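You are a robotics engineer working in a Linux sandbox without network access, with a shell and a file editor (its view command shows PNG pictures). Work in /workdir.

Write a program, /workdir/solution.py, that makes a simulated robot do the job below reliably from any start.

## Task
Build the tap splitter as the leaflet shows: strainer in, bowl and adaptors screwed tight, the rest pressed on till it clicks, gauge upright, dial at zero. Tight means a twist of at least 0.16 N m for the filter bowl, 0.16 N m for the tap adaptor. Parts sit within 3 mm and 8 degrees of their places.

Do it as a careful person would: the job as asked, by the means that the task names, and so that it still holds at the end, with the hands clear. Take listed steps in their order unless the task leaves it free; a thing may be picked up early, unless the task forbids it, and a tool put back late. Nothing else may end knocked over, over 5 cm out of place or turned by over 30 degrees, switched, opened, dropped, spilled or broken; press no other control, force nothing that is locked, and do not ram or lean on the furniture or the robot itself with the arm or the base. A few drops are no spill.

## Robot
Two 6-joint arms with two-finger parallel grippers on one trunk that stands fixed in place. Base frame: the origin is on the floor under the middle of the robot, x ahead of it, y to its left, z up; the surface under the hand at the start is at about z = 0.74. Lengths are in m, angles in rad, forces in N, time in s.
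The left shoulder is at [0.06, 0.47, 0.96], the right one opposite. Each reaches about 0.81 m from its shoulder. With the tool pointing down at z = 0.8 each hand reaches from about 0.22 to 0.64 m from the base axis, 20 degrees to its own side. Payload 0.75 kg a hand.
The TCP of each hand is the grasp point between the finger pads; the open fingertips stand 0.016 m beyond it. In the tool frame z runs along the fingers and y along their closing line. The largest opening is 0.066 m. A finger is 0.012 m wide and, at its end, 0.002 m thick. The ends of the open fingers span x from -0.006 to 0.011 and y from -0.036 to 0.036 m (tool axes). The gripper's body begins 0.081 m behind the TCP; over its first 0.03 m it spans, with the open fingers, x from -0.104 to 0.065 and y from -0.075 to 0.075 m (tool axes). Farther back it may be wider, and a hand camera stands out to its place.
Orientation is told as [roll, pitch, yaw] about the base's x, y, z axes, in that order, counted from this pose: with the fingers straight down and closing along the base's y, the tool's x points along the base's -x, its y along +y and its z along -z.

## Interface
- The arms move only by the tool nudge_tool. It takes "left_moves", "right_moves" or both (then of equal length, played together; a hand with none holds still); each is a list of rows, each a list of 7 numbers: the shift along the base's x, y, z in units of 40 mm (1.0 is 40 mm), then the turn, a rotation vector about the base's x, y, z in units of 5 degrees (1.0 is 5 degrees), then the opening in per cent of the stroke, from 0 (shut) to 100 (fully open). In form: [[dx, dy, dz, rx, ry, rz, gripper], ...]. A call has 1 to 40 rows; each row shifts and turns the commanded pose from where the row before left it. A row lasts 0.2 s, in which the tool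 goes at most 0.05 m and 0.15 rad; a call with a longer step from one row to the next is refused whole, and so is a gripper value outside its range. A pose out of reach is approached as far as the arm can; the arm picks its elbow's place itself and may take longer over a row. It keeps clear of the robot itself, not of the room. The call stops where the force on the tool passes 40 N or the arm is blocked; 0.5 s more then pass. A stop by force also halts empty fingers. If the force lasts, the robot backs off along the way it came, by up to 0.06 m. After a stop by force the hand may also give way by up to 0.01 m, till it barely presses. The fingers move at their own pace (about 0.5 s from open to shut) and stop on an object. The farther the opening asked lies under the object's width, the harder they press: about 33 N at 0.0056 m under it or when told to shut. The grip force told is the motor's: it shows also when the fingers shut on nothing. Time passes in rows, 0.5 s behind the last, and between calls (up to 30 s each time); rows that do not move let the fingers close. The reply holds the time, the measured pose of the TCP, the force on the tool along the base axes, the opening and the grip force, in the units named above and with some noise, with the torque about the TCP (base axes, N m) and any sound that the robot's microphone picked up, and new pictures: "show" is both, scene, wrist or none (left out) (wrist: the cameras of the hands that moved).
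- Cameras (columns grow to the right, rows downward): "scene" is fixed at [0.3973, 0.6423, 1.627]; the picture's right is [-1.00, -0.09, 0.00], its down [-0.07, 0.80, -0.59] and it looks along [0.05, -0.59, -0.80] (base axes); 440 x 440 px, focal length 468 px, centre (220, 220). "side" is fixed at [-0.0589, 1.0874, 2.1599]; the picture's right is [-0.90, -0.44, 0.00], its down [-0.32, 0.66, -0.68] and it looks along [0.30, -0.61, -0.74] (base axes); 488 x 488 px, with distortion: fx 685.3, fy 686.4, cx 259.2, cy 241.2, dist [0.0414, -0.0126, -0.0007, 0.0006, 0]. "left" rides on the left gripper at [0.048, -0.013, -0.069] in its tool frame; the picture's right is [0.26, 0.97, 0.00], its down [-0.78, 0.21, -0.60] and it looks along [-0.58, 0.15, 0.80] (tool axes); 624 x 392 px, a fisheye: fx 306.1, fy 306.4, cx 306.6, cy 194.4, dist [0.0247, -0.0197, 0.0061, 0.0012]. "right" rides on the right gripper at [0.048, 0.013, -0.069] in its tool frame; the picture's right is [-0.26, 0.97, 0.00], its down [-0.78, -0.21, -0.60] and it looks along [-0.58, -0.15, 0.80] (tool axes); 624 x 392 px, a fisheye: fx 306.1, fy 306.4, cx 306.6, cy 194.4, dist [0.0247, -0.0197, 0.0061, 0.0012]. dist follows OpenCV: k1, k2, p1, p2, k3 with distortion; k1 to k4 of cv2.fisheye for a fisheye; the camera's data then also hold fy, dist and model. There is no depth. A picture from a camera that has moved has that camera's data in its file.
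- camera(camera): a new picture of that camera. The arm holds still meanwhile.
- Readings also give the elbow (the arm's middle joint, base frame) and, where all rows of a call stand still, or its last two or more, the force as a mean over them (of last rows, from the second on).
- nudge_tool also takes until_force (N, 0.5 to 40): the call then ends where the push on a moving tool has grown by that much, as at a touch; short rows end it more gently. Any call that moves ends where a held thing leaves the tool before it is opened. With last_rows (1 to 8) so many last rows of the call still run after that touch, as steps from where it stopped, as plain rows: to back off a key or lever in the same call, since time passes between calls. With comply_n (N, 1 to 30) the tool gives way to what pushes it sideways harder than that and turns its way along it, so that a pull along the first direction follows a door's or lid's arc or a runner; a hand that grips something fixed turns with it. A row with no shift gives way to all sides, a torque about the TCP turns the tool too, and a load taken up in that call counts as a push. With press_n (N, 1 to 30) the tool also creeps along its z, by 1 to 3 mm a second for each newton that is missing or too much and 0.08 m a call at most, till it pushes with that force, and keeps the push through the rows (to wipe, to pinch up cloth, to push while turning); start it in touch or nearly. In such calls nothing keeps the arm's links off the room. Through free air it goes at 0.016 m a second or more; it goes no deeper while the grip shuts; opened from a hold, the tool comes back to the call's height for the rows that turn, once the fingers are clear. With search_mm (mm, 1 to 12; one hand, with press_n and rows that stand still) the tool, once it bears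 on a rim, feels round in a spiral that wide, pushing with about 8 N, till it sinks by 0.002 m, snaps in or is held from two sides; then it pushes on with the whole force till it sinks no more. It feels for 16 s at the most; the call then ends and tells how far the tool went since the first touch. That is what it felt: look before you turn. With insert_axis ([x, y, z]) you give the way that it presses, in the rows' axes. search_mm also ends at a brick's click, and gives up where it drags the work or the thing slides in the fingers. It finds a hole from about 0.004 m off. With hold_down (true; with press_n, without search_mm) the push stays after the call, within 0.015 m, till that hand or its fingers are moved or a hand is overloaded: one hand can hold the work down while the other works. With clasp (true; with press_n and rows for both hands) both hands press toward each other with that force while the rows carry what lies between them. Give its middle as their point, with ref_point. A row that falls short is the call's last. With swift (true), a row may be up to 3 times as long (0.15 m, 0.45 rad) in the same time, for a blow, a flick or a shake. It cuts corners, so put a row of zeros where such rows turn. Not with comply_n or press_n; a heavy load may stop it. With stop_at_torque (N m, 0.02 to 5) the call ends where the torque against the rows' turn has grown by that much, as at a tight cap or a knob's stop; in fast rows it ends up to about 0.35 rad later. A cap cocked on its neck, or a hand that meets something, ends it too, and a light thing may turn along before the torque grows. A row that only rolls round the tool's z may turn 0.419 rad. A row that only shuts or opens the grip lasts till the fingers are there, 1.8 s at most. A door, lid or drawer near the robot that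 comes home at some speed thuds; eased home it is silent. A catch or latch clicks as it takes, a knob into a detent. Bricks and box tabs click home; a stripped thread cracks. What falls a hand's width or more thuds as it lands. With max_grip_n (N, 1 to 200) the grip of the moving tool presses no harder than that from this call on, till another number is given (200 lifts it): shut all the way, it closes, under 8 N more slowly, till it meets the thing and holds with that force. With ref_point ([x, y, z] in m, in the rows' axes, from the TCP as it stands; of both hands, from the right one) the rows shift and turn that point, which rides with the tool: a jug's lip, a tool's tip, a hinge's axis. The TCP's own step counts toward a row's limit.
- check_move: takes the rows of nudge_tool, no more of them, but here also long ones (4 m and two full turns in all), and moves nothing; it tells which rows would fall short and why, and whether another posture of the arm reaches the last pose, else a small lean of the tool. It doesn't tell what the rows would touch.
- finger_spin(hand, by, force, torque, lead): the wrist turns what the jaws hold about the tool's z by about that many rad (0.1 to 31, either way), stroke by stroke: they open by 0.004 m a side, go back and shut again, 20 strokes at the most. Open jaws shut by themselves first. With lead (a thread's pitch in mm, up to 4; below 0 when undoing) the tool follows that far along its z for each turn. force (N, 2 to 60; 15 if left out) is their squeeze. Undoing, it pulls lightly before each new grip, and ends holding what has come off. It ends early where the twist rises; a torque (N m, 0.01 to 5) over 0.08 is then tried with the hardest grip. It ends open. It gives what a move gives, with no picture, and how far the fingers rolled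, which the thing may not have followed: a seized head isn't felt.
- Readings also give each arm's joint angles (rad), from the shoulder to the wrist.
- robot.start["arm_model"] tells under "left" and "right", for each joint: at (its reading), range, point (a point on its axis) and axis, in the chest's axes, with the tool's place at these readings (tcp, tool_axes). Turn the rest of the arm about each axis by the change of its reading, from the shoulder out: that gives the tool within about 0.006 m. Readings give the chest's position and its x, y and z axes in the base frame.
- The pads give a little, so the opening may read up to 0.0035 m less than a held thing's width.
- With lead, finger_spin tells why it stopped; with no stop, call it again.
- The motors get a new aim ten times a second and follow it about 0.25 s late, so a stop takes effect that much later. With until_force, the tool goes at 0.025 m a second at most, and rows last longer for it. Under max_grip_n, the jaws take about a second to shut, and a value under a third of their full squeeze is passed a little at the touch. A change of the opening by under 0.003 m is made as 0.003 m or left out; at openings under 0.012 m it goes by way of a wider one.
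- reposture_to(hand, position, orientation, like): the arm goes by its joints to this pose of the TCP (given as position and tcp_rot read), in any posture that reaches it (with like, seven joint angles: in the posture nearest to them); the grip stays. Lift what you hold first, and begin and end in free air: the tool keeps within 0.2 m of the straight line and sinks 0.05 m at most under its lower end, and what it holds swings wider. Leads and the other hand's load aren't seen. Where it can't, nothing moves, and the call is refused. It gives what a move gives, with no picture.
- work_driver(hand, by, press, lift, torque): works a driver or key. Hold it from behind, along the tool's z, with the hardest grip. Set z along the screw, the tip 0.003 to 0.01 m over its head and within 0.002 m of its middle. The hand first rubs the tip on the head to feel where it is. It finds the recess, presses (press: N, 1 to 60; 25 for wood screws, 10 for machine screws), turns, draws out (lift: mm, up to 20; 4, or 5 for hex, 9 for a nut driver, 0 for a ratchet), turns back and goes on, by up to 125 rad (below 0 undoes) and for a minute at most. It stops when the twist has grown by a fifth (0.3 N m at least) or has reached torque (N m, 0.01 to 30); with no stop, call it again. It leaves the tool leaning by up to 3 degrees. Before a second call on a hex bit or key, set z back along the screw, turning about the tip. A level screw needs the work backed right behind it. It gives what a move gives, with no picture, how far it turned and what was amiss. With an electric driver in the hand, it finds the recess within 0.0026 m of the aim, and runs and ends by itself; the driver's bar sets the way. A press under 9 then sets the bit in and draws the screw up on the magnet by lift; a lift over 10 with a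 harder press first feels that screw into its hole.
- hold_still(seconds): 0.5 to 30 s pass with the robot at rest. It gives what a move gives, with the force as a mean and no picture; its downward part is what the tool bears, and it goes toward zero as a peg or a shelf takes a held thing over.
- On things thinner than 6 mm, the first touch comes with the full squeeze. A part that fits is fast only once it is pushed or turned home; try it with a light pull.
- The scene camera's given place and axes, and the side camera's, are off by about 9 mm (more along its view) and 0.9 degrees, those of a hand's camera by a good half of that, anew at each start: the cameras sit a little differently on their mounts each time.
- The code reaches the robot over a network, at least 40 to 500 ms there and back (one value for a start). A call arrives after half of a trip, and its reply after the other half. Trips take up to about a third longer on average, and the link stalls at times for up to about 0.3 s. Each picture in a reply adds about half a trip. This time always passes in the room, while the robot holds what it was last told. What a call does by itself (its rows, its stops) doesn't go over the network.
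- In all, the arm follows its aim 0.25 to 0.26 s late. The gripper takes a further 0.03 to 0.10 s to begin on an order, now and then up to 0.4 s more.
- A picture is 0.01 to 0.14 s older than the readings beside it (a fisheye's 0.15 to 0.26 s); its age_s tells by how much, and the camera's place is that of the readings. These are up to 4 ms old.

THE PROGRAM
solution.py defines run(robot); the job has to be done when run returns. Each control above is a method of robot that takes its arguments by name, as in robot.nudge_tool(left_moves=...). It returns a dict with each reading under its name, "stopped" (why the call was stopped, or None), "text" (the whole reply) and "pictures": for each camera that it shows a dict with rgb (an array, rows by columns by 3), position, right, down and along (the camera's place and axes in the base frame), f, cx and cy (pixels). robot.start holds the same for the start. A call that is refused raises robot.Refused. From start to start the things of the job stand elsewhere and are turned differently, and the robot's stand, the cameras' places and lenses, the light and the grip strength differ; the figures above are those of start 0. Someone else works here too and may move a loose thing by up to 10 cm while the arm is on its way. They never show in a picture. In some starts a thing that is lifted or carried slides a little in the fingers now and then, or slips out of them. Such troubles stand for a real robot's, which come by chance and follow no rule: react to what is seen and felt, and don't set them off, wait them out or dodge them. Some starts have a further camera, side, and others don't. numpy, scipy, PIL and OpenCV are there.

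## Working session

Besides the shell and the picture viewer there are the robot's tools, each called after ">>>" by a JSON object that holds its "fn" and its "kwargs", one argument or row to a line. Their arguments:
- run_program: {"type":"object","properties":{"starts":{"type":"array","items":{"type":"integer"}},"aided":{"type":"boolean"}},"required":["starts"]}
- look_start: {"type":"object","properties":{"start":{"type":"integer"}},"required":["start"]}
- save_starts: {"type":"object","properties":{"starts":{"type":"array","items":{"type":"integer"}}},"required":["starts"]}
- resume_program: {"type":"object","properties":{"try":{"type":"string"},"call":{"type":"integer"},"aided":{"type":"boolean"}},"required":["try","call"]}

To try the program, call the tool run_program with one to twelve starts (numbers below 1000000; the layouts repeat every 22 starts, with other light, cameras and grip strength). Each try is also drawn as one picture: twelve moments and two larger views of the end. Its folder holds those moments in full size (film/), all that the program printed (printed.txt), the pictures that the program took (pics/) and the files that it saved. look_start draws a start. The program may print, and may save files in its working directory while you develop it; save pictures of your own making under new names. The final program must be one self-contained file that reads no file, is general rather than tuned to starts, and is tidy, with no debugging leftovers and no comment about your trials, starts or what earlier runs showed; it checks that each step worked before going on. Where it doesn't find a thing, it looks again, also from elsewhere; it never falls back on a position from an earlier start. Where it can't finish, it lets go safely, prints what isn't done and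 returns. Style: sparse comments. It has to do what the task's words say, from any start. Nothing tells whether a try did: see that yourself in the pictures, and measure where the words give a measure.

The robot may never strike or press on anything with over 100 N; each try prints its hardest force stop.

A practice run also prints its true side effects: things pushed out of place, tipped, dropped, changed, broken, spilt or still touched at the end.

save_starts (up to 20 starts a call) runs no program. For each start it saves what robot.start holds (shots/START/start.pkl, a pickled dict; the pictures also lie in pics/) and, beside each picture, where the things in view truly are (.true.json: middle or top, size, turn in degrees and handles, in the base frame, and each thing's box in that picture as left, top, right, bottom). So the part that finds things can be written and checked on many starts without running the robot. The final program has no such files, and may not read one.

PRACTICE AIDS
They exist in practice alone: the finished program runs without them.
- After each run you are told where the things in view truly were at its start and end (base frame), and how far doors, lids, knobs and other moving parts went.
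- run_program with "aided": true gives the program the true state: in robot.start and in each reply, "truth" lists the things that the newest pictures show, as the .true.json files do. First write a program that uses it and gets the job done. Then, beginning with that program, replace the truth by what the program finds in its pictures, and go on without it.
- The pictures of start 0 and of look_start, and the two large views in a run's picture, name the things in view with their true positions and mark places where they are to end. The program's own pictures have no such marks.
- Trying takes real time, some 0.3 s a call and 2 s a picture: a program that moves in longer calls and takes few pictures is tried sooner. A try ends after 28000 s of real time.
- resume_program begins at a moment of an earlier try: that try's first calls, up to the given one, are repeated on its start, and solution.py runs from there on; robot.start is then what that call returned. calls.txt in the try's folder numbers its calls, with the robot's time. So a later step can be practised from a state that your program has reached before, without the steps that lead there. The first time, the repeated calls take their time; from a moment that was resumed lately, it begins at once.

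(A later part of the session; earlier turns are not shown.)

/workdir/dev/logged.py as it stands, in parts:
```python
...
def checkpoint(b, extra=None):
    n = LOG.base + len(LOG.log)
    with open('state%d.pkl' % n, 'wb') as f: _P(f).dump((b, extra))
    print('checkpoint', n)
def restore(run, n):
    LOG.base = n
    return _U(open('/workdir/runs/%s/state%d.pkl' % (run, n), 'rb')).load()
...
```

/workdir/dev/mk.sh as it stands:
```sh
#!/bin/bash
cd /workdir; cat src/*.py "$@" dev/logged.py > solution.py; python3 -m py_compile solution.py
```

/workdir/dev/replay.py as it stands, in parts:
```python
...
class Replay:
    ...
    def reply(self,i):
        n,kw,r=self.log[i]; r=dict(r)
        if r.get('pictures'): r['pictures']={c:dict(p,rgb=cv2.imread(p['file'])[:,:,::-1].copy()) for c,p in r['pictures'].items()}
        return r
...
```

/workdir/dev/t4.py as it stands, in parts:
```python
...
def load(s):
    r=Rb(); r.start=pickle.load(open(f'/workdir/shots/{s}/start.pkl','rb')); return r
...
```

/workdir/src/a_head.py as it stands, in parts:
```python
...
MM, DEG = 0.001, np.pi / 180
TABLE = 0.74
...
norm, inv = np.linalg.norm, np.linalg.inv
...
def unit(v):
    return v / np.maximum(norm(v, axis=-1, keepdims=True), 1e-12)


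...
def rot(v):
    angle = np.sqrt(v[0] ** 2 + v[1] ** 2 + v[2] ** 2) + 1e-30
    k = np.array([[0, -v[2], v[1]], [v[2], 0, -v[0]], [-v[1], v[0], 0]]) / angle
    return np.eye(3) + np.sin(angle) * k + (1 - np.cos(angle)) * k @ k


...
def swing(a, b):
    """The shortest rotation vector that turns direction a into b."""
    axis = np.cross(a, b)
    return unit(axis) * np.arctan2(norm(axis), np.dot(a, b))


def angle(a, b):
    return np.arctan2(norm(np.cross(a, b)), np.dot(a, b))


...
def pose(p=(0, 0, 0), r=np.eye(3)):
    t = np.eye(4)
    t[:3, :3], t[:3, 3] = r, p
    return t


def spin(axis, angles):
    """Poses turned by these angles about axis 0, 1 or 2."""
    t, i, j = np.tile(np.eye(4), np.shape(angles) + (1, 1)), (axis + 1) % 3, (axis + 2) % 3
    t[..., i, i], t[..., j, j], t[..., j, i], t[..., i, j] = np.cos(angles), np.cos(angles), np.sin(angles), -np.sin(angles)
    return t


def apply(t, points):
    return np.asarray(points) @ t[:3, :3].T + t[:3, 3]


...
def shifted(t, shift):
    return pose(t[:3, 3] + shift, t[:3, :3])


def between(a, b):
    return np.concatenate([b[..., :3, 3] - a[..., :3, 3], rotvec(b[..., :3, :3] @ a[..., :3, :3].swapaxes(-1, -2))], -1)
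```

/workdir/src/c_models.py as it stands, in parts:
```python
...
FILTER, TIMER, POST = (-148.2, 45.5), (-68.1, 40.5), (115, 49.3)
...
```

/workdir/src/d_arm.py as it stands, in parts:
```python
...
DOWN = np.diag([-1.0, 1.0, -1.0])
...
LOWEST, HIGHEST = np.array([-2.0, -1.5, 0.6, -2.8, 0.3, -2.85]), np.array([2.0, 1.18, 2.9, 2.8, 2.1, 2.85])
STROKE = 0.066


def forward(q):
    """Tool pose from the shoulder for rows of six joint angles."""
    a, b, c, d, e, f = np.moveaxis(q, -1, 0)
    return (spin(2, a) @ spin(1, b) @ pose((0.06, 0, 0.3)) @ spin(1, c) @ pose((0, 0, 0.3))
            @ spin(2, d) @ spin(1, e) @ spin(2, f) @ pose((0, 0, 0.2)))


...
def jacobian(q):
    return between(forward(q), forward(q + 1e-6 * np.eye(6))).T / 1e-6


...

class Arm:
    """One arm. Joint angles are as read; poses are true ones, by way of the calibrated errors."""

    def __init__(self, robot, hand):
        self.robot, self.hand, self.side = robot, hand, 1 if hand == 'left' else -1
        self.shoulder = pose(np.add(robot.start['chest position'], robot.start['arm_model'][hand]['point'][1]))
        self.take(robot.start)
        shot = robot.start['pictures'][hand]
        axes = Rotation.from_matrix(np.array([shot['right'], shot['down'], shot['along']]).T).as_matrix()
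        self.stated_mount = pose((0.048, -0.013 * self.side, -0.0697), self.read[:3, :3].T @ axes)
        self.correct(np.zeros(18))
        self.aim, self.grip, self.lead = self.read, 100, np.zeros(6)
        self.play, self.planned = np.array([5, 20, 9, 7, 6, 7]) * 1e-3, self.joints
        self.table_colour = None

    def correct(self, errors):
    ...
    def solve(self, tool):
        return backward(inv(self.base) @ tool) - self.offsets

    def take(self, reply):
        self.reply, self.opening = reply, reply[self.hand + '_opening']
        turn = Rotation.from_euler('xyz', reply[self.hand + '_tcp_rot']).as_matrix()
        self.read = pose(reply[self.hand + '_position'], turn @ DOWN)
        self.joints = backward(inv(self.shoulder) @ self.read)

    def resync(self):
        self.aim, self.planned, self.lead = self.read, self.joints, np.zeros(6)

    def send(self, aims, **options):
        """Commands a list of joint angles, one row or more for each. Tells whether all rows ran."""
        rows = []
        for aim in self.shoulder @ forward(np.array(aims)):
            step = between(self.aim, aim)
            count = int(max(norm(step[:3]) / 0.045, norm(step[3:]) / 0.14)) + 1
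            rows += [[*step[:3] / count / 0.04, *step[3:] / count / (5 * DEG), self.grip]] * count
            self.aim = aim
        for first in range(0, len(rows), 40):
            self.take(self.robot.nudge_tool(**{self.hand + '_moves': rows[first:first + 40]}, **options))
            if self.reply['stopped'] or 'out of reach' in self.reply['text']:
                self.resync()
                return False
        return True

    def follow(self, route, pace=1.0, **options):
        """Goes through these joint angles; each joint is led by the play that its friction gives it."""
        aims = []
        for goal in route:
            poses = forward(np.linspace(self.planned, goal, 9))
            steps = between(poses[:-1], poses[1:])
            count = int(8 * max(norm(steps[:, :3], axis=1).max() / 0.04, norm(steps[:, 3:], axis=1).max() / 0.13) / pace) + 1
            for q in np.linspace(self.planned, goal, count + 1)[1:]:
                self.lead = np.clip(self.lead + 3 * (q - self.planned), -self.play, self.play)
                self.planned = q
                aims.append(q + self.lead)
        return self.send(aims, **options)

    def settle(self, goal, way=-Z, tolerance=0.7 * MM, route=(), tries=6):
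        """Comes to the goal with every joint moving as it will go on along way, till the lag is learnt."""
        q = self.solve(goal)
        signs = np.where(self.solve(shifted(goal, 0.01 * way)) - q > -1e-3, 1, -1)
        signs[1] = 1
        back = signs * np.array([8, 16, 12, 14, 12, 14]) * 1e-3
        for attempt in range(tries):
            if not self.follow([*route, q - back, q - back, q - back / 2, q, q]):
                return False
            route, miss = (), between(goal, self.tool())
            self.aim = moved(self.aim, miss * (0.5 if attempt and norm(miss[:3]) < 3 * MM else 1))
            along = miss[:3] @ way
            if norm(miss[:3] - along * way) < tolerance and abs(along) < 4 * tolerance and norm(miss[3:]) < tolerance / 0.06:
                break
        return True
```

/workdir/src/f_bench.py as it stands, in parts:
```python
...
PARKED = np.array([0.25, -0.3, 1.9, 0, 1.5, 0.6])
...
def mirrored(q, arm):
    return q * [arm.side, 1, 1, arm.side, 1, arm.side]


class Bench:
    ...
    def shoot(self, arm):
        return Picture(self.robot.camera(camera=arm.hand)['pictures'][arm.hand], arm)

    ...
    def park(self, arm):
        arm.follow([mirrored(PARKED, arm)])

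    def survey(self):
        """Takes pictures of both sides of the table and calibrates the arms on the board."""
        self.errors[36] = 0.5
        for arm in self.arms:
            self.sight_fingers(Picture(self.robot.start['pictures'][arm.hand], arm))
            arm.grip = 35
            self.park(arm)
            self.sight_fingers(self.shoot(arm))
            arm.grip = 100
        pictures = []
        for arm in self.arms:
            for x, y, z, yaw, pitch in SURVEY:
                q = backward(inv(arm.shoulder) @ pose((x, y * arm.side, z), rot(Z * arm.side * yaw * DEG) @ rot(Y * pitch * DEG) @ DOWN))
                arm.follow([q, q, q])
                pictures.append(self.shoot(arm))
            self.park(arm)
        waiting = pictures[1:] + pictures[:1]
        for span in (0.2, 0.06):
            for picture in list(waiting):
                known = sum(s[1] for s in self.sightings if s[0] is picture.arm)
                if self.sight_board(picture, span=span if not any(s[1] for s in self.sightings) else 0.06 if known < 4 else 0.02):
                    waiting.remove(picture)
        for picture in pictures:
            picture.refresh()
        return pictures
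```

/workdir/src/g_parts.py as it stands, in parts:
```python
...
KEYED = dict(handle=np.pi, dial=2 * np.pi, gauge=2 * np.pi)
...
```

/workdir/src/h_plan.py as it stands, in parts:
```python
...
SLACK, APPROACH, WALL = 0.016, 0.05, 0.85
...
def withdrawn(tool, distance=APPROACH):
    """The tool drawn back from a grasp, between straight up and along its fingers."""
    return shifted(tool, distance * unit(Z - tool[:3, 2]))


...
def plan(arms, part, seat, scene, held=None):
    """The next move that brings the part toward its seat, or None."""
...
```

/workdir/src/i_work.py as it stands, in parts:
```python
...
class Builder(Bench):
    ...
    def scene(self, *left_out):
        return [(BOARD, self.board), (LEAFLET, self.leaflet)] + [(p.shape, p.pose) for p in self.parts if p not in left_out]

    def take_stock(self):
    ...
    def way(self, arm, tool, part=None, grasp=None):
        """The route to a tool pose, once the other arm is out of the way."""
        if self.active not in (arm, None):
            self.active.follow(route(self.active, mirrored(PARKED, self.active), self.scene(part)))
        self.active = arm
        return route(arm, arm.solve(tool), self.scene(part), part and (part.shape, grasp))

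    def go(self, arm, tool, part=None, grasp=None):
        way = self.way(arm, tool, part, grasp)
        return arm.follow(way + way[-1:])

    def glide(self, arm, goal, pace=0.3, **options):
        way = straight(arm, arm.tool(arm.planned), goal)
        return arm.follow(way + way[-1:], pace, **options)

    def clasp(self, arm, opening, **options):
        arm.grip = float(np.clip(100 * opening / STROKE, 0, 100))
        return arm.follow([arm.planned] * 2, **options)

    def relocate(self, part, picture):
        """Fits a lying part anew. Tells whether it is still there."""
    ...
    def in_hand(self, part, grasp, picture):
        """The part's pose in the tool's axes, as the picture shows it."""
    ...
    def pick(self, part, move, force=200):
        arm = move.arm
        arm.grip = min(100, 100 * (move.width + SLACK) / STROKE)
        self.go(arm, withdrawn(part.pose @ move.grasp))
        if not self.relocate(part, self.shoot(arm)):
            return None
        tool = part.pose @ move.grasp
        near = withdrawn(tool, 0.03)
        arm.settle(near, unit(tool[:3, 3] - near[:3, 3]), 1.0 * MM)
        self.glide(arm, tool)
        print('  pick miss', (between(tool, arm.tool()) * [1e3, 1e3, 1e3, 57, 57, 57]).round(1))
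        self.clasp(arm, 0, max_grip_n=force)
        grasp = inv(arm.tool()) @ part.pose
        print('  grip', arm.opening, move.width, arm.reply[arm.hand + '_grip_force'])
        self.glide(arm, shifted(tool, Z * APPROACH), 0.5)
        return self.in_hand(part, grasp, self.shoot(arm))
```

```bash
cd /workdir && head -20 runs/012_start0/printed.txt; python3 - <<'EOF'
import pickle
s,l=pickle.load(open('runs/012_start0/log.pkl','rb'))
print(l[61][2]['text'])
EOF
```

```text
checkpoint 34
settle 4 [ 0.2  0.1  0.6 -0.3  0.1 -0. ]
5 [ 0.6  1.7 -5.6  0.1 -0.  -0.2] [-1.9  1.4 -5.2 -2.2  2.1 -4.4] [0.1, -0.2, 4.3] [0.26, 0.23, 0.02]
10 [  0.3   1.9 -10.1   0.1  -0.1  -0.1] [-1.6  4.2 -9.  -2.2  4.1 -2.1] [3.0, -3.4, 4.5] [0.24, 0.25, 0.02]
15 [  0.4   1.9 -10.2   0.1  -0.1  -0.1] [-1.7 13.6 -8.9 -2.2 -5.3 -2.3] [-3.1, 6.9, 12.0] [0.29, 0.28, 0.03]
20 [  0.5   1.8 -10.2   0.1  -0.1  -0.1] [ -1.7  23.   -8.6  -2.1 -15.1  -2.4] [-6.3, 12.2, 19.5] [0.36, 0.38, 0.0]
25 [  0.6   1.8 -10.2   0.   -0.2  -0.2] [ -1.4  34.2 -11.8  -3.4 -21.1  -2.5] [-13.6, 22.9, 25.3] [0.28, 0.38, -0.03]
   [45] stopped in row 2 (left hand): the force on the tool passed its limit at 40 N (the readings are from after the stop); the commanded pose is now the measured one []
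30 [  0.4   1.8 -10.2   0.2  -0.1  -0.1] [0. 0. 0. 0. 0. 0.] [-0.5, -0.3, 6.5] [-0.13, -0.1, 0.01]
   [46] stopped in row 4 (left hand): the force on the tool passed its limit at 45 N (the readings are from after the stop); the commanded pose is now the measured one []
35 [  0.6   1.4 -10.2  -0.1   0.   -0.1] [0. 0. 0. 0. 0. 0.] [-0.7, 1.2, 5.8] [0.03, -0.01, -0.01]
   [47] stopped in row 3 (left hand): the force on the tool passed its limit at 42 N (the readings are from after the stop); the commanded pose is now the measured one []
40 [  0.6   1.4 -10.2   0.    0.1  -0.1] [0. 0. 0. 0. 0. 0.] [-0.7, 1.4, 5.2] [-0.04, -0.05, -0.02]
   [48] stopped in row 3 (left hand): the force on the tool passed its limit at 40 N (the readings are from after the stop); the commanded pose is now the measured one []
30 [  0.6   0.6 -10.3   0.1  -0.3  -0.2] [0. 0. 0. 0. 0. 0.] [-0.7, 1.1, 5.7] [-0.04, -0.06, -0.05]
20 [  0.9   0.5 -10.3  -0.1   0.    0. ] [ -2.2  20.   -2.8   1.3 -15.8  -2.6] [-13.3, 23.8, 21.7] [0.53, 0.26, -0.12]
10 [ 1.   0.1 -9.8 -0.1  0.2  0.3] [-2.9 -1.1  3.2  3.7 -2.5  0.5] [-1.5, 2.5, -4.4] [-0.27, -0.22, -0.01]
0 [-0.4  2.1 -4.1  0.4  0.4  0.3] [-2.4 -8.1  0.5  3.  -2.9  1.4] [-0.4, -0.2, -6.4] [-0.26, -0.24, 0.01]
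[[ 0.44 -0.1  -0.18  0.15 -0.1   0.  ]
 [ 0.27  0.17  0.3   0.09  0.17  0.  ]
time_s: 131.6
left_position: [0.4938, 0.5243, 0.7556]
left_tcp_rot: [0.009, 0.002, 0.571]
left_contact_force: [-17.2, -0.9, 35.2]
left_ft_torque: [-0.22, 0.92, 0.05]
left_opening: 0.0066
left_grip_force: 0.1
left_joint angles: [-0.12, 0.632, 0.0, 1.719, -0.009, 0.796, 0.454]
left_elbow: [0.284, 0.4971, 1.1671]
right_position: [0.3262, -0.5382, 1.061]
right_tcp_rot: [0.0, -0.04, 0.342]
right_contact_force: [-2.8, -0.9, -2.6]
right_ft_torque: [0.03, -0.2, 0.03]
right_opening: 0.066
right_grip_force: 0.0
right_joint angles: [-0.267, -0.298, 0.0, 1.881, 0.023, 1.527, -0.611]
right_elbow: [0.0301, -0.462, 1.2639]
left joints allow a turn about the tool's z of: [3.491, -2.618]
chest position: [-0.0008, -0.0005, 0.9599]
chest axes: [[1.0, 0.0, 0.0009], [0.0, 1.0, 0.0006], [-0.0009, -0.0006, 1.0]]
stops so far: 4, the hardest at 45 N
```

```bash
cd /workdir && cat > dev/x3.py <<'EOF'


def f6(v): return (v * [1e3, 1e3, 1e3, 57.3, 57.3, 57.3]).round(1)
def run(robot):
    b, _ = restore('012_start0', 34)
    L, R = b.arms
    for xy, yaw in (((0.5, 0.52), 30),):
        L.grip = 10
        t = pose((*xy, TABLE + 0.025), rot(Z * yaw * DEG) @ DOWN)
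        b.go(L, shifted(t, Z * .04))
        L.settle(t); b.glide(L, shifted(t, -Z * .014)); q0 = L.planned + L.lead; j0 = L.joints
        for d in ((0, 0, 0), (10, 0, 0), (20, 0, 0), (20, 10, 0), (30, 10, 0), (30, 20, 0), (40, 20, 0), (50, 20, 0), (50, 30, 0), (50, 30, 10), (50, 30, 20), (50, 30, 0), (0, 0, 0)):
            L.send([q0 + np.array([0, d[0], d[1], 0, d[2], 0]) * 1e-3] * 3)
            print(d, f6(between(t, L.tool())), ((L.joints - j0) * 1e3).round(1), L.reply['left_contact_force'], L.reply['left_ft_torque'])
        b.glide(L, shifted(t, Z * .05))
    part = [p for p in b.parts if p.kind == 'strainer'][0]
    seat = b.board @ pose(np.r_[FILTER, 45] * MM)
    move = plan(b.arms, part, seat, b.scene(part))
    grasp = b.pick(part, move, 12)
    checkpoint(b, (move, grasp))
    arm = move.arm
    want = b.board @ pose(np.r_[FILTER, 61 + 10] * MM) @ inv(move.place) @ move.tool @ inv(move.grasp) @ move.grasp
    at = want @ inv(move.grasp)
    tool = at @ inv(grasp)
    b.go(arm, shifted(tool, Z * .02), part, grasp)
    arm.settle(tool)
    p = b.shoot(arm)
    b.in_hand(part, grasp, p)
    for d in (8, 12, 16, 20, 24, 28, 32):
        b.glide(arm, shifted(tool, -Z * d * MM))
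        print(d, f6(between(tool, arm.tool())), arm.reply['left_contact_force'], arm.opening)
        if between(tool, arm.tool())[2] > -(d - 4) * MM: break
    b.in_hand(part, grasp, b.shoot(arm))
    checkpoint(b, (move, grasp))
    b.clasp(arm, 0.035)
    b.glide(arm, shifted(tool, Z * .03)); b.shoot(arm)
EOF
dev/mk.sh dev/x3.py
```

```text
(no output)
```

>>> {"fn": "resume_program", "kwargs": {
  "try": "012_start0",
  "call": 34
}}

```text
start 0: the program ran to its end; ended at 131 s after 39 calls; force stops 0; side effects: none; picture: runs/013_start0/film.png
truly, at the start (base frame, m): mesh strainer middle [0.278, 0.171, 0.765], turned -138.0 degrees; filter bowl middle [0.509, 0.266, 0.762], turned 129.0 degrees; tap adaptor middle [0.399, -0.141, 0.754], turned 8.0 degrees; tap adaptor middle [0.619, -0.219, 0.754], turned -152.0 degrees; tap adaptor middle [0.412, -0.459, 0.754], turned -61.0 degrees; valve handle middle [0.65, 0.376, 0.75], turned -132.0 degrees; valve handle middle [0.407, 0.236, 0.75], turned -118.0 degrees; valve handle middle [0.469, 0.337, 0.75], turned -176.0 degrees; timer dial middle [0.586, 0.262, 0.749], turned -3.0 degrees; pressure gauge middle [0.583, 0.342, 0.755], turned -9.0 degrees; hose connector middle [0.544, -0.466, 0.754], turned 16.0 degrees; sprinkler head middle [0.6, -0.343, 0.764], turned -8.0 degrees; spray nozzle middle [0.388, -0.311, 0.754], turned 97.0 degrees
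truly, at the end (base frame, m): mesh strainer middle [0.555, 0.168, 0.815], turned -3.0 degrees; filter bowl middle [0.509, 0.266, 0.762], turned 129.0 degrees; tap adaptor middle [0.399, -0.141, 0.754], turned 8.0 degrees; tap adaptor middle [0.619, -0.219, 0.754], turned -152.0 degrees; tap adaptor middle [0.412, -0.459, 0.754], turned -61.0 degrees; valve handle middle [0.65, 0.376, 0.75], turned -132.0 degrees; valve handle middle [0.407, 0.236, 0.75], turned -118.0 degrees; valve handle middle [0.469, 0.337, 0.75], turned -176.0 degrees; timer dial middle [0.586, 0.262, 0.749], turned -3.0 degrees; pressure gauge middle [0.583, 0.342, 0.755], turned -9.0 degrees; hose connector middle [0.544, -0.466, 0.754], turned 16.0 degrees; sprinkler head middle [0.6, -0.343, 0.764], turned -8.0 degrees; spray nozzle middle [0.388, -0.311, 0.754], turned 97.0 degrees; leaflet middle [0.802, 0.095, 0.873], turned -101.0 degrees
(0, 0, 0) [ -0.9   0.3 -12.2  -0.    0.1  -0. ] [0. 0. 0. 0. 0. 0.] [1.0, -0.7, 7.4] [-0.1, 0.38, 0.07]
(10, 0, 0) [ -0.8   0.3 -12.4  -0.1  -0.   -0. ] [ 0.4 -0.6  2.1 -1.3 -4.2  1.2] [4.4, 0.5, 14.5] [-0.06, 0.57, 0.09]
(20, 0, 0) [ -0.7   0.4 -12.5  -0.1  -0.   -0. ] [ 0.6 -0.1  1.5 -1.3 -4.1  1.4] [-2.6, -1.9, 21.0] [0.01, -0.01, 0.06]
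(20, 10, 0) [ -0.8   0.4 -12.5  -0.1  -0.   -0. ] [ 0.6 -0.3  2.  -1.3 -4.4  1.5] [7.3, 0.8, 19.9] [-0.02, 0.22, 0.09]
(30, 10, 0) [ -0.8   0.4 -12.4  -0.1  -0.   -0. ] [ 0.6 -0.5  2.  -1.3 -4.2  1.5] [6.4, 0.0, 24.1] [-0.11, 0.52, 0.08]
(30, 20, 0) [ -0.9   0.6 -12.4   0.   -0.3  -0. ] [  0.9  -3.2   7.5  -0.7 -12.3   1.3] [14.2, 1.2, 26.8] [-0.11, 0.53, 0.1]
(40, 20, 0) [ -0.9   0.6 -12.4   0.   -0.3  -0. ] [  0.9  -3.2   7.5  -0.7 -12.3   1.3] [7.8, 0.7, 26.8] [-0.02, -0.01, 0.07]
(50, 20, 0) [ -0.9   0.7 -12.5   0.   -0.3  -0. ] [  1.1  -3.    7.4  -0.7 -12.5   1.5] [9.6, 1.8, 31.6] [-0.1, 0.22, 0.11]
(50, 30, 0) [ -0.9   0.7 -12.5   0.1  -0.4  -0. ] [  0.7  -3.8   9.1   0.6 -15.2   0.2] [20.0, 2.6, 34.1] [-0.11, 0.53, 0.03]
(50, 30, 10) [ -1.    0.7 -12.5   0.1  -0.4  -0. ] [  0.8  -4.    9.6   0.6 -15.4   0.3] [19.5, 2.2, 33.8] [-0.03, 0.14, 0.06]
(50, 30, 20) [ -1.1   0.7 -12.3   0.2  -0.4  -0. ] [ -0.   -4.3   9.3   3.1 -13.9  -2.3] [13.5, 1.9, 30.1] [-0.06, -0.39, 0.04]
(50, 30, 0) [ -1.1   0.7 -12.3   0.2  -0.4  -0. ] [ -0.   -4.3   9.3   3.1 -13.9  -2.3] [11.6, 0.8, 30.1] [-0.05, 0.16, 0.01]
(0, 0, 0) [ -1.1   0.4 -12.3   0.1  -0.3  -0. ] [ -0.5  -4.    8.6   2.5 -12.7  -2.3] [0.7, -0.8, 6.7] [0.04, -0.05, 0.01]
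  relocate strainer [-0.1 -0.8 -0.9 -0.1 -0.2 14.3] 0.65 0.34
  pick miss [-0.2  0.8  0.2 -0.  -0.4  0.1]
  grip 0.0189 0.019 10.3
  in hand strainer [-0.8  1.4  0.3  0.1 -0.2  0. ] 0.59 0.35
checkpoint 60
  in hand strainer [ 0.1  0.1 -0.2 -0.2 -0.   0. ] 0.56 0.31
8 [ 1.3 -0.5 -3.6 -0.2 -0.2 -0.1] [5.7, -3.6, 4.6] 0.0189
  in hand strainer [ 0.1  0.1 -0.2 -0.2  0.   0. ] 0.54 0.3
checkpoint 70
cpu 1
```

```bash
cd /workdir && python3 - <<'EOF'
import pickle,numpy as np
np.set_printoptions(precision=1,suppress=True,linewidth=200)
s,l=pickle.load(open('runs/013_start0/log.pkl','rb'))
for i,(n,kw,r) in enumerate(l):
    if i<18: continue
    if n=='nudge_tool':
        m=np.array(kw['left_moves']); print(i+35,len(m),m[:,:3].sum(0)*40,m[:,3:6].sum(0)*5,np.array(r['left_position'])*1e3,np.array(r['left_joint angles'])[[0,1,3,4,5,6]]*1e3,r['left_contact_force'])
    else: print(n)
EOF
ls runs/013_start0/pics; python3 dev/show.py 013_start0 '*left' -c 2 -s 1.2
```

```text
53 13 [-215.7 -354.2    8.3] [  0.3   0.7 -58.7] [284.8 173.6 837.4] [ 927.  295. 1974.  -12.  883.  483.] [8.5, -9.9, -2.6]
camera
55 7 [ -0.4   7.1 -35.5] [ 1.9  1.  14.1] [286.5 175.5 814.7] [ 922.  346. 1990.  -16.  822.  728.] [1.1, -1.5, 4.5]
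56 5 [-4.  -3.1 -3.2] [-0.2  0.1 -0.1] [282.8 173.  811.2] [ 934.  351. 1997.  -16.  805.  742.] [0.8, -2.7, 5.8]
57 4 [ -0.6   0.4 -29.7] [-0.   0.2  0. ] [282.5 173.4 781.7] [ 934.  422. 2009.  -17.  719.  742.] [1.9, -2.6, 5.6]
58 2 [0. 0. 0.] [0. 0. 0.] [282.9 174.  780.5] [ 932.  426. 2009.  -17.  719.  742.] [-0.5, -1.1, 4.1]
59 6 [  5.6 -10.   68.7] [-2.2 -1.5 -0. ] [283.7 172.5 831.7] [ 929.  307. 1976.   -5.  869.  724.] [-0.5, 1.6, -8.5]
camera
61 21 [266.8   5.4  23.4] [  3.8  -0.4 135.8] [551.  170.9 866.8] [ 555. 1018.  557.  -23. 1625. 2709.] [-23.9, 15.0, -3.0]
62 5 [ -0.3   3.6 -25.3] [ 0.8 -0.1 -0.9] [551.1 173.9 842.8] [ 555. 1014.  644.  -33. 1541. 2704.] [10.7, -8.0, 6.2]
63 6 [ 2.6 -0.8 10.6] [-2.8 -1.2  0. ] [553.7 170.9 850.1] [ 546.  983.  681.   -3. 1501. 2693.] [10.0, -7.6, 3.6]
64 6 [-0.   2.1  3.2] [-0.1 -0.3 -0. ] [554.  174.8 853.5] [ 539.  965.  700.   -3. 1496. 2690.] [-18.6, 10.8, -0.5]
65 6 [-0.2 -0.9 -0.1] [-0.1 -0.1 -0.1] [554.8 172.7 859. ] [ 543.  955.  703.   -5. 1487. 2693.] [3.3, -2.9, 4.7]
66 5 [-1.2  0.3 -5.7] [ 0.2  0.6 -0.2] [552.9 174.  848.6] [ 543.  969.  710.   -3. 1484. 2684.] [-17.8, 9.3, 0.0]
67 6 [ 0.7 -1.   4.7] [-0.2 -0.2  0.2] [553.2 173.3 852.3] [ 541.  970.  693.    0. 1497. 2686.] [-22.4, 13.5, -2.2]
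camera
69 2 [ 0.  -0.  -7.5] [ 0.  -0.2  0. ] [554.9 172.5 849.7] [ 541.  974.  696.   -2. 1484. 2686.] [5.7, -3.6, 4.6]
camera
71 2 [0. 0. 0.] [0. 0. 0.] [554.5 173.4 846.1] [ 541.  974.  710.   -2. 1473. 2686.] [7.6, -5.3, 4.5]
72 5 [ 4.2 -3.5 66.4] [-1.4 -2.3  0. ] [558.2 171.8 892.2] [ 541.  981.  539.   -5. 1627. 2684.] [-9.9, 5.1, -6.9]
camera
070_left.json
070_left.png
078_left.json
078_left.png
088_left.json
088_left.png
090_left.json
090_left.png
093_left.json
093_left.png
```

```bash
cd /workdir && cat > dev/x3.py <<'EOF'


def f6(v): return (v * [1e3, 1e3, 1e3, 57.3, 57.3, 57.3]).round(1)
def run(robot):
    b, _ = restore('012_start0', 34)
    L, R = b.arms
    q = mirrored(PARKED, L) + [0.1, 0.1, 0, 0, 0, 0]
    t = L.shoulder @ forward(q)
    r = robot.reposture_to(hand='left', position=list(t[:3, 3]), orientation=list(Rotation.from_matrix(t[:3, :3] @ DOWN).as_euler('xyz')))
    print(r['text'][:150], r['text'][-200:])
    L.take(r); L.aim = t; L.planned = q; L.lead = np.zeros(6)
    print((q - L.joints) * 1e3)
    rng = np.random.default_rng(0)
    for xyz in ((0.33, 0.3, 0.9), (0.55, 0.4, 0.9), (0.55, 0.19, 0.88)):
        q = L.solve(pose(xyz, rot(Z * -30 * DEG) @ rot(Y * -12 * DEG) @ DOWN))
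        print('at', q)
        L.follow([q])
        for k in range(8):
            s = rng.choice([-1, 1], 6) if k % 2 == 0 else -s
            amp = np.array([30, 60, 40, 40, 40, 40]) * 1e-3
            L.send([q - s * amp] * 3 + [q - s * amp * f for f in (0.66, 0.33, 0, 0)])
            print(s, ((q - L.joints) * 1e3 * s).round(1))
        for k in range(6):
            j = L.joints
            L.send([q + s * (k + 1) * 2e-3] * 2)
            print('creep', ((L.joints - j) * 1e3 * s).round(1))
EOF
dev/mk.sh dev/x3.py
```

```text
(no output)
```

>>> {"fn": "resume_program", "kwargs": {
  "try": "012_start0",
  "call": 34
}}

```text
start 0: the program ran to its end; ended at 149 s after 46 calls; force stops 0; side effects: none; picture: runs/014_start0/film.png
truly, at the start (base frame, m): mesh strainer middle [0.278, 0.171, 0.765], turned -138.0 degrees; filter bowl middle [0.509, 0.266, 0.762], turned 129.0 degrees; tap adaptor middle [0.399, -0.141, 0.754], turned 8.0 degrees; tap adaptor middle [0.619, -0.219, 0.754], turned -152.0 degrees; tap adaptor middle [0.412, -0.459, 0.754], turned -61.0 degrees; valve handle middle [0.65, 0.376, 0.75], turned -132.0 degrees; valve handle middle [0.407, 0.236, 0.75], turned -118.0 degrees; valve handle middle [0.469, 0.337, 0.75], turned -176.0 degrees; timer dial middle [0.586, 0.262, 0.749], turned -3.0 degrees; pressure gauge middle [0.583, 0.342, 0.755], turned -9.0 degrees; hose connector middle [0.544, -0.466, 0.754], turned 16.0 degrees; sprinkler head middle [0.6, -0.343, 0.764], turned -8.0 degrees; spray nozzle middle [0.388, -0.311, 0.754], turned 97.0 degrees
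truly, at the end (base frame, m): mesh strainer middle [0.278, 0.171, 0.765], turned -138.0 degrees; filter bowl middle [0.509, 0.266, 0.762], turned 129.0 degrees; tap adaptor middle [0.399, -0.141, 0.754], turned 8.0 degrees; tap adaptor middle [0.619, -0.219, 0.754], turned -152.0 degrees; tap adaptor middle [0.412, -0.459, 0.754], turned -61.0 degrees; valve handle middle [0.65, 0.376, 0.75], turned -132.0 degrees; valve handle middle [0.407, 0.236, 0.75], turned -118.0 degrees; valve handle middle [0.469, 0.337, 0.75], turned -176.0 degrees; timer dial middle [0.586, 0.262, 0.749], turned -3.0 degrees; pressure gauge middle [0.583, 0.342, 0.755], turned -9.0 degrees; hose connector middle [0.544, -0.466, 0.754], turned 16.0 degrees; sprinkler head middle [0.6, -0.343, 0.764], turned -8.0 degrees; spray nozzle middle [0.388, -0.311, 0.754], turned 97.0 degrees; leaflet middle [0.802, 0.095, 0.873], turned -101.0 degrees
time_s: 74.3
left_position: [0.3281, 0.5657, 1.0293]
left_tcp_rot: [-0.033, 0.045, -0.264]
left_contact_force: [1.2, -0.2, 6.2]
left_ft_torque: [-0.2,  angles: [-0.269, -0.298, 0.0, 1.883, 0.026, 1.525, -0.613]
right_elbow: [0.03, -0.4619, 1.2639]
chest position: [-0.0001, 0.0002, 0.96]
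chest axes: [[1.0, 0.0, 0.0], [0.0, 1.0, 0.0], [0.0, 0.0, 1.0]]
[ 6.9   3.51  2.22  1.45 -3.11 -6.49]
at [-0.58 -0.12  2.28  0.03  0.78 -0.12]
[ 1  1  1 -1 -1 -1] [ 1.  -5.3  7.1  1.6  7.   8.3]
[-1 -1 -1  1  1  1] [ 1.4 29.4 11.3 -0.1 -2.5 -0.2]
[-1 -1 -1  1  1  1] [ 2.9 29.  13.5  5.6  0.8  1.2]
[ 1  1  1 -1 -1 -1] [ 2.   0.6  2.  -0.9  5.5 10.1]
[1 1 1 1 1 1] [4.7 2.7 0.9 3.7 3.8 7.2]
[-1 -1 -1 -1 -1 -1] [ 1.5 31.3 13.2  4.7  3.1 -0.9]
[ 1  1 -1  1  1 -1] [-0.6  2.4 13.9  8.4  0.1 12.8]
[-1 -1  1 -1 -1  1] [ 4.9 33.9  6.8  0.4  8.1  3.2]
creep [0.8 5.6 5.8 5.3 5.7 5.9]
creep [4.5 3.5 2.9 0.2 0.4 1.6]
creep [ 6.7  1.2 -0.5 -3.3 -1.  -4. ]
creep [-0. -0.  0. -0. -0.  0.]
creep [0.9 5.5 6.5 4.9 6.4 9.4]
creep [ 2.1  0.9  0.8 -0.2  0.8 -0.3]
at [-0.11  0.41  1.55 -0.09  1.01  0.41]
[-1  1  1 -1  1  1] [ 2.2 -3.   0.8  5.1  3.8  5.1]
[ 1 -1 -1  1 -1 -1] [ 3.8 43.  15.6  0.4  7.5  5. ]
[ 1 -1 -1  1 -1  1] [ 5.1 48.1  8.7 -1.   7.3  9.1]
[-1  1  1 -1  1 -1] [ 2.2 -5.7 10.1  4.3 -4.3  2.7]
[-1 -1 -1 -1 -1 -1] [ 1.2 46.1 11.9  6.5  3.3 -0.7]
[1 1 1 1 1 1] [ 1.2  0.1 -0.7  6.7 -2.2 -0.7]
[-1 -1 -1  1  1  1] [ 3.2 38.4 20.7  1.3  0.7  4.2]
[ 1  1  1 -1 -1 -1] [ 5.4 -4.8  4.5  7.3  6.1  1.8]
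creep [4.1 3.7 1.  4.4 1.  4. ]
creep [ 1.6  0.6  6.5 -0.9  3.1  2.3]
creep [ 2.1  0.3  4.2  5.4  4.8 -2.4]
creep [ 5.5  5.4  1.   7.9  0.5 -0.4]
creep [-0.4 -0.3  0.3 -3.5  0.3  6.2]
creep [1.3 0.1 4.4 4.7 7.3 0.6]
at [-0.52  0.66  1.2   0.01  1.09 -0.05]
[-1  1  1 -1 -1  1] [ 2.2  1.3 -9.1  3.4 -2.8  6.2]
[ 1 -1 -1  1  1 -1] [ 2.4 49.  19.   3.1  5.3  1.6]
[ 1  1 -1  1  1  1] [ 1.9 -0.3 21.9  2.7  6.4  4.6]
[-1 -1  1 -1 -1 -1] [ 4.4 48.7 -6.1  0.5 -0.8  8.8]
[ 1  1  1 -1  1 -1] [ 1.5 -1.7  1.9 -0.9 -0.   5.9]
[-1 -1 -1  1 -1  1] [ 3.4 52.7  3.3  3.1 12.9  0.5]
[ 1  1  1  1 -1 -1] [ 2.6 -6.   4.5  2.9  6.2  3.8]
[-1 -1 -1 -1  1  1] [ 4.5 45.5 18.   0.1  2.6  4.8]
creep [3.1 0.  1.8 0.1 1.8 0.9]
creep [ 3.4  1.8  1.6 -0.2  0.5 -0.5]
creep [ 1.3  2.6  1.  -0.3  1.6 -1.4]
creep [ 0.8  0.8  3.8 12.5  4.2 20.8]
creep [ 2.5 -0.5  6.2 -2.6  5.8 -3.7]
creep [ 0.5  4.6 -0.   4.4  0.4  2.5]
cpu 0
```

View /workdir/view/v.png

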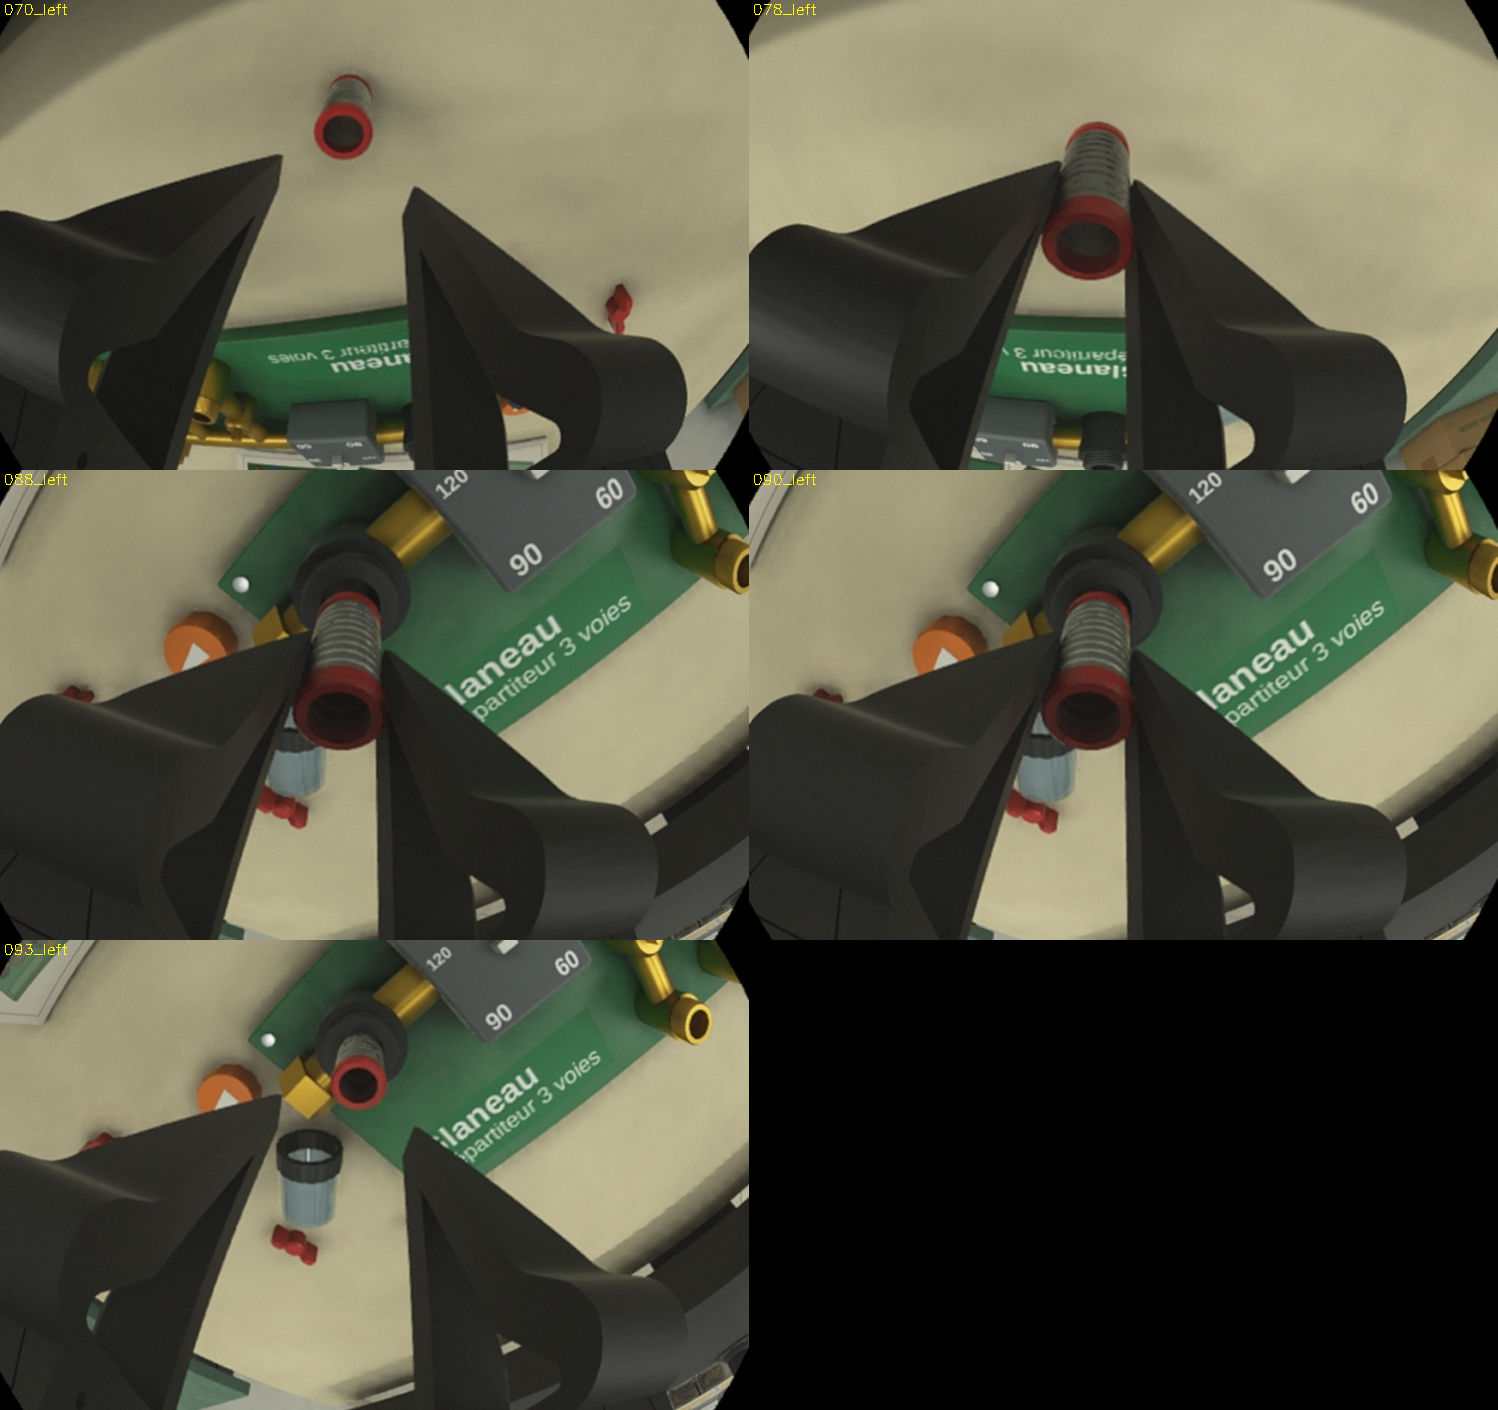

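```bash
cd /workdir && python3 - <<'EOF'
s=open('src/d_arm.py').read()
s=s.replace("STROKE = 0.066","STROKE = 0.066\nSTIFFNESS = np.array([200, 210, 280, 150, 150, 100])")
s=s.replace('''        self.aim, self.grip, self.lead = self.read, 100, np.zeros(6)
        self.play, self.planned = np.array([5, 20, 9, 7, 6, 7]) * 1e-3, self.joints
        self.table_colour = None
''','''        self.resync()
        self.grip, self.table_colour = 100, None
''')
s=s.replace('''        self.aim, self.planned, self.lead = self.read, self.joints, np.zeros(6)
''','''        self.aim, self.planned, self.lead, self.trim = self.read, self.joints, np.zeros(6), np.zeros(6)

    def begin(self, q):
        """Goes to these joint angles by an absolute command, so that the commanded pose is known from here on."""
        aim = self.shoulder @ forward(q)
        self.take(self.robot.reposture_to(hand=self.hand, position=list(aim[:3, 3]),
                                          orientation=list(Rotation.from_matrix(aim[:3, :3] @ DOWN).as_euler('xyz'))))
        self.aim, self.planned = aim, q
''')
s=s.replace('''                self.lead = np.clip(self.lead + 3 * (q - self.planned), -self.play, self.play)
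                self.planned = q
                aims.append(q + self.lead)
''','''                self.lead = np.clip(self.lead + 4 * (q - self.planned), *play(q))
                self.planned = q
                aims.append(q + self.lead + self.trim)
''')
s=s.replace('''class Arm:''','''def play(q):
    """How far the command has to lead each joint on its way back and on its way forth, for friction and weight."""
    reach = norm(forward(q)[:2, 3])
    return -np.array([3, 88 * reach, 14, 3.5, 3.5, 4]) * 1e-3, np.array([3, 0, 2, 3.5, 3.5, 4]) * 1e-3


class Arm:''')
a=s.index("    def settle(")
s=s[:a]+'''    def settle(self, goal, way=-Z, tolerance=1.0 * MM, route=(), tries=4):
        """Comes to the goal with every joint moving as it will go on along way, till the lag is learnt."""
        q = self.solve(goal)
        signs = np.where(self.solve(shifted(goal, 0.01 * way)) - q > -1e-3, 1, -1)
        signs[1] = 1
        back = signs * np.array([8, 16, 12, 14, 12, 14]) * 1e-3
        for attempt in range(tries):
            if not self.follow([*route, q - back, q - back, q - back / 2, q]):
                return False
            route, miss = (), between(goal, self.tool())
            self.trim = self.trim + (q - self.joints) * (0.4 if norm(miss[:3]) < 3 * MM else 0.7)
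            along = miss[:3] @ way
            print('   settle', (miss * [1e3, 1e3, 1e3, 57, 57, 57]).round(1))
            if norm(miss[:3] - along * way) < tolerance and abs(along) < 3 * tolerance and norm(miss[3:]) < tolerance / 0.06:
                break
        return True

    def push(self, force, rows=3, **options):
        """Stays where it is planned to be, pushing with this force."""
        twist = jacobian(self.planned)[:3].T @ force / STIFFNESS
        return self.send([self.planned + self.lead + self.trim + twist] * rows, **options)
'''
open('src/d_arm.py','w').write(s)
s=open('src/f_bench.py').read()
s=s.replace('''            arm.grip = 35
            self.park(arm)
''','''            arm.begin(mirrored(PARKED, arm))
            arm.grip = 35
            arm.follow([arm.planned] * 4)
''')
open('src/f_bench.py','w').write(s)
s=open('src/i_work.py').read()
s=s.replace('''        self.active = arm
''','''        self.active, arm.trim = arm, np.zeros(6)
''')
s=s.replace("arm.settle(near, unit(tool[:3, 3] - near[:3, 3]), 1.0 * MM)","arm.settle(near, unit(tool[:3, 3] - near[:3, 3]), 1.5 * MM)")
s+='''
    def set_down(self, part, move, grasp):
        """Puts the held part on the table as the move says, and lets go."""
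        arm = move.arm
        tool = shifted(move.tool, Z * (TABLE - apply(move.tool @ grasp, part.shape.corners)[:, 2].min()))
        way = self.way(arm, shifted(tool, Z * APPROACH), part, grasp)
        arm.settle(shifted(tool, Z * 0.015), route=way, tolerance=2.5 * MM)
        self.glide(arm, shifted(tool, -Z * 0.002), 0.15)
        at = arm.tool() @ grasp
        print('  set down', (between(tool, arm.tool()) * [1e3, 1e3, 1e3, 57, 57, 57]).round(1), angle(at[:3, 2], move.place[:3, 2]) / DEG)
        part.pose = pose(at[:3, 3], rot(swing(at[:3, 2], move.place[:3, 2])) @ at[:3, :3])
        part.pose[2, 3] = move.place[2, 3]
        self.clasp(arm, move.width + SLACK)
        self.glide(arm, withdrawn(tool), 0.4)
        return self.relocate(part, self.shoot(arm))
'''
open('src/i_work.py','w').write(s)
EOF
cat > dev/x3.py <<'EOF'


def f6(v): return (v * [1e3, 1e3, 1e3, 57.3, 57.3, 57.3]).round(1)
def fetch(b, part, seat, force=200):
    for _ in range(5):
        move = plan(b.arms, part, seat, b.scene(part))
        print(part.kind, move.arm.hand, move.final, angle((part.pose @ move.grasp)[:3, 2], -Z) / DEG, angle(move.tool[:3, 2], -Z) / DEG)
        grasp = b.pick(part, move, force)
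        if grasp is None: return None, None
        if move.final: return move, grasp
        b.set_down(part, move, grasp)
def hover(b, part, move, grasp, seat, above):
    arm = move.arm
    at = move.tool @ grasp
    at = pose(seat[:3, 3], rot(swing(at[:3, 2], Z)) @ at[:3, :3]) if part.kind not in KEYED else min([seat @ spin(2, a) for a in np.arange(0, 6.2, KEYED[part.kind])], key=lambda s: norm(between(s, at)[3:]))
    tool = at @ inv(grasp)
    way = b.way(arm, shifted(tool, Z * (above + .03)), part, grasp)
    arm.settle(shifted(tool, Z * above), route=way)
    return tool
def run(robot):
    b = Builder(robot)
    b.take_stock()
    checkpoint(b)
    part = [p for p in b.parts if p.kind == 'strainer'][0]
    seat = b.board @ pose(np.r_[FILTER, 50] * MM)
    move, grasp = fetch(b, part, seat, 12); arm = move.arm
    tool = hover(b, part, move, grasp, seat, .016)
    for d in (8, 0, -4):
        b.glide(arm, shifted(tool, Z * d * MM), .15)
        print(d, f6(between(tool, arm.tool())), arm.reply['left_contact_force'])
    b.clasp(arm, 0.035); part.pose = seat
    b.glide(arm, shifted(tool, Z * .05))
    part = [p for p in b.parts if p.kind == 'bowl'][0]
    seat = b.board @ pose(np.r_[FILTER, 51] * MM)
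    move, grasp = fetch(b, part, seat); arm = move.arm
    tool = hover(b, part, move, grasp, seat, .056)
    b.in_hand(part, grasp, b.shoot(arm))
    arm.settle(shifted(tool, Z * .018))
    b.in_hand(part, grasp, b.shoot(arm))
    checkpoint(b, (part, move, grasp, tool))
    for d in (12, 8, 4, 0, -4):
        b.glide(arm, shifted(tool, Z * d * MM), .15)
        print(d, f6(between(tool, arm.tool())), arm.reply['left_contact_force'])
    b.in_hand(part, grasp, b.shoot(arm))
    checkpoint(b, (part, move, grasp, tool))
EOF
dev/mk.sh dev/x3.py
```

```text
(no output)
```

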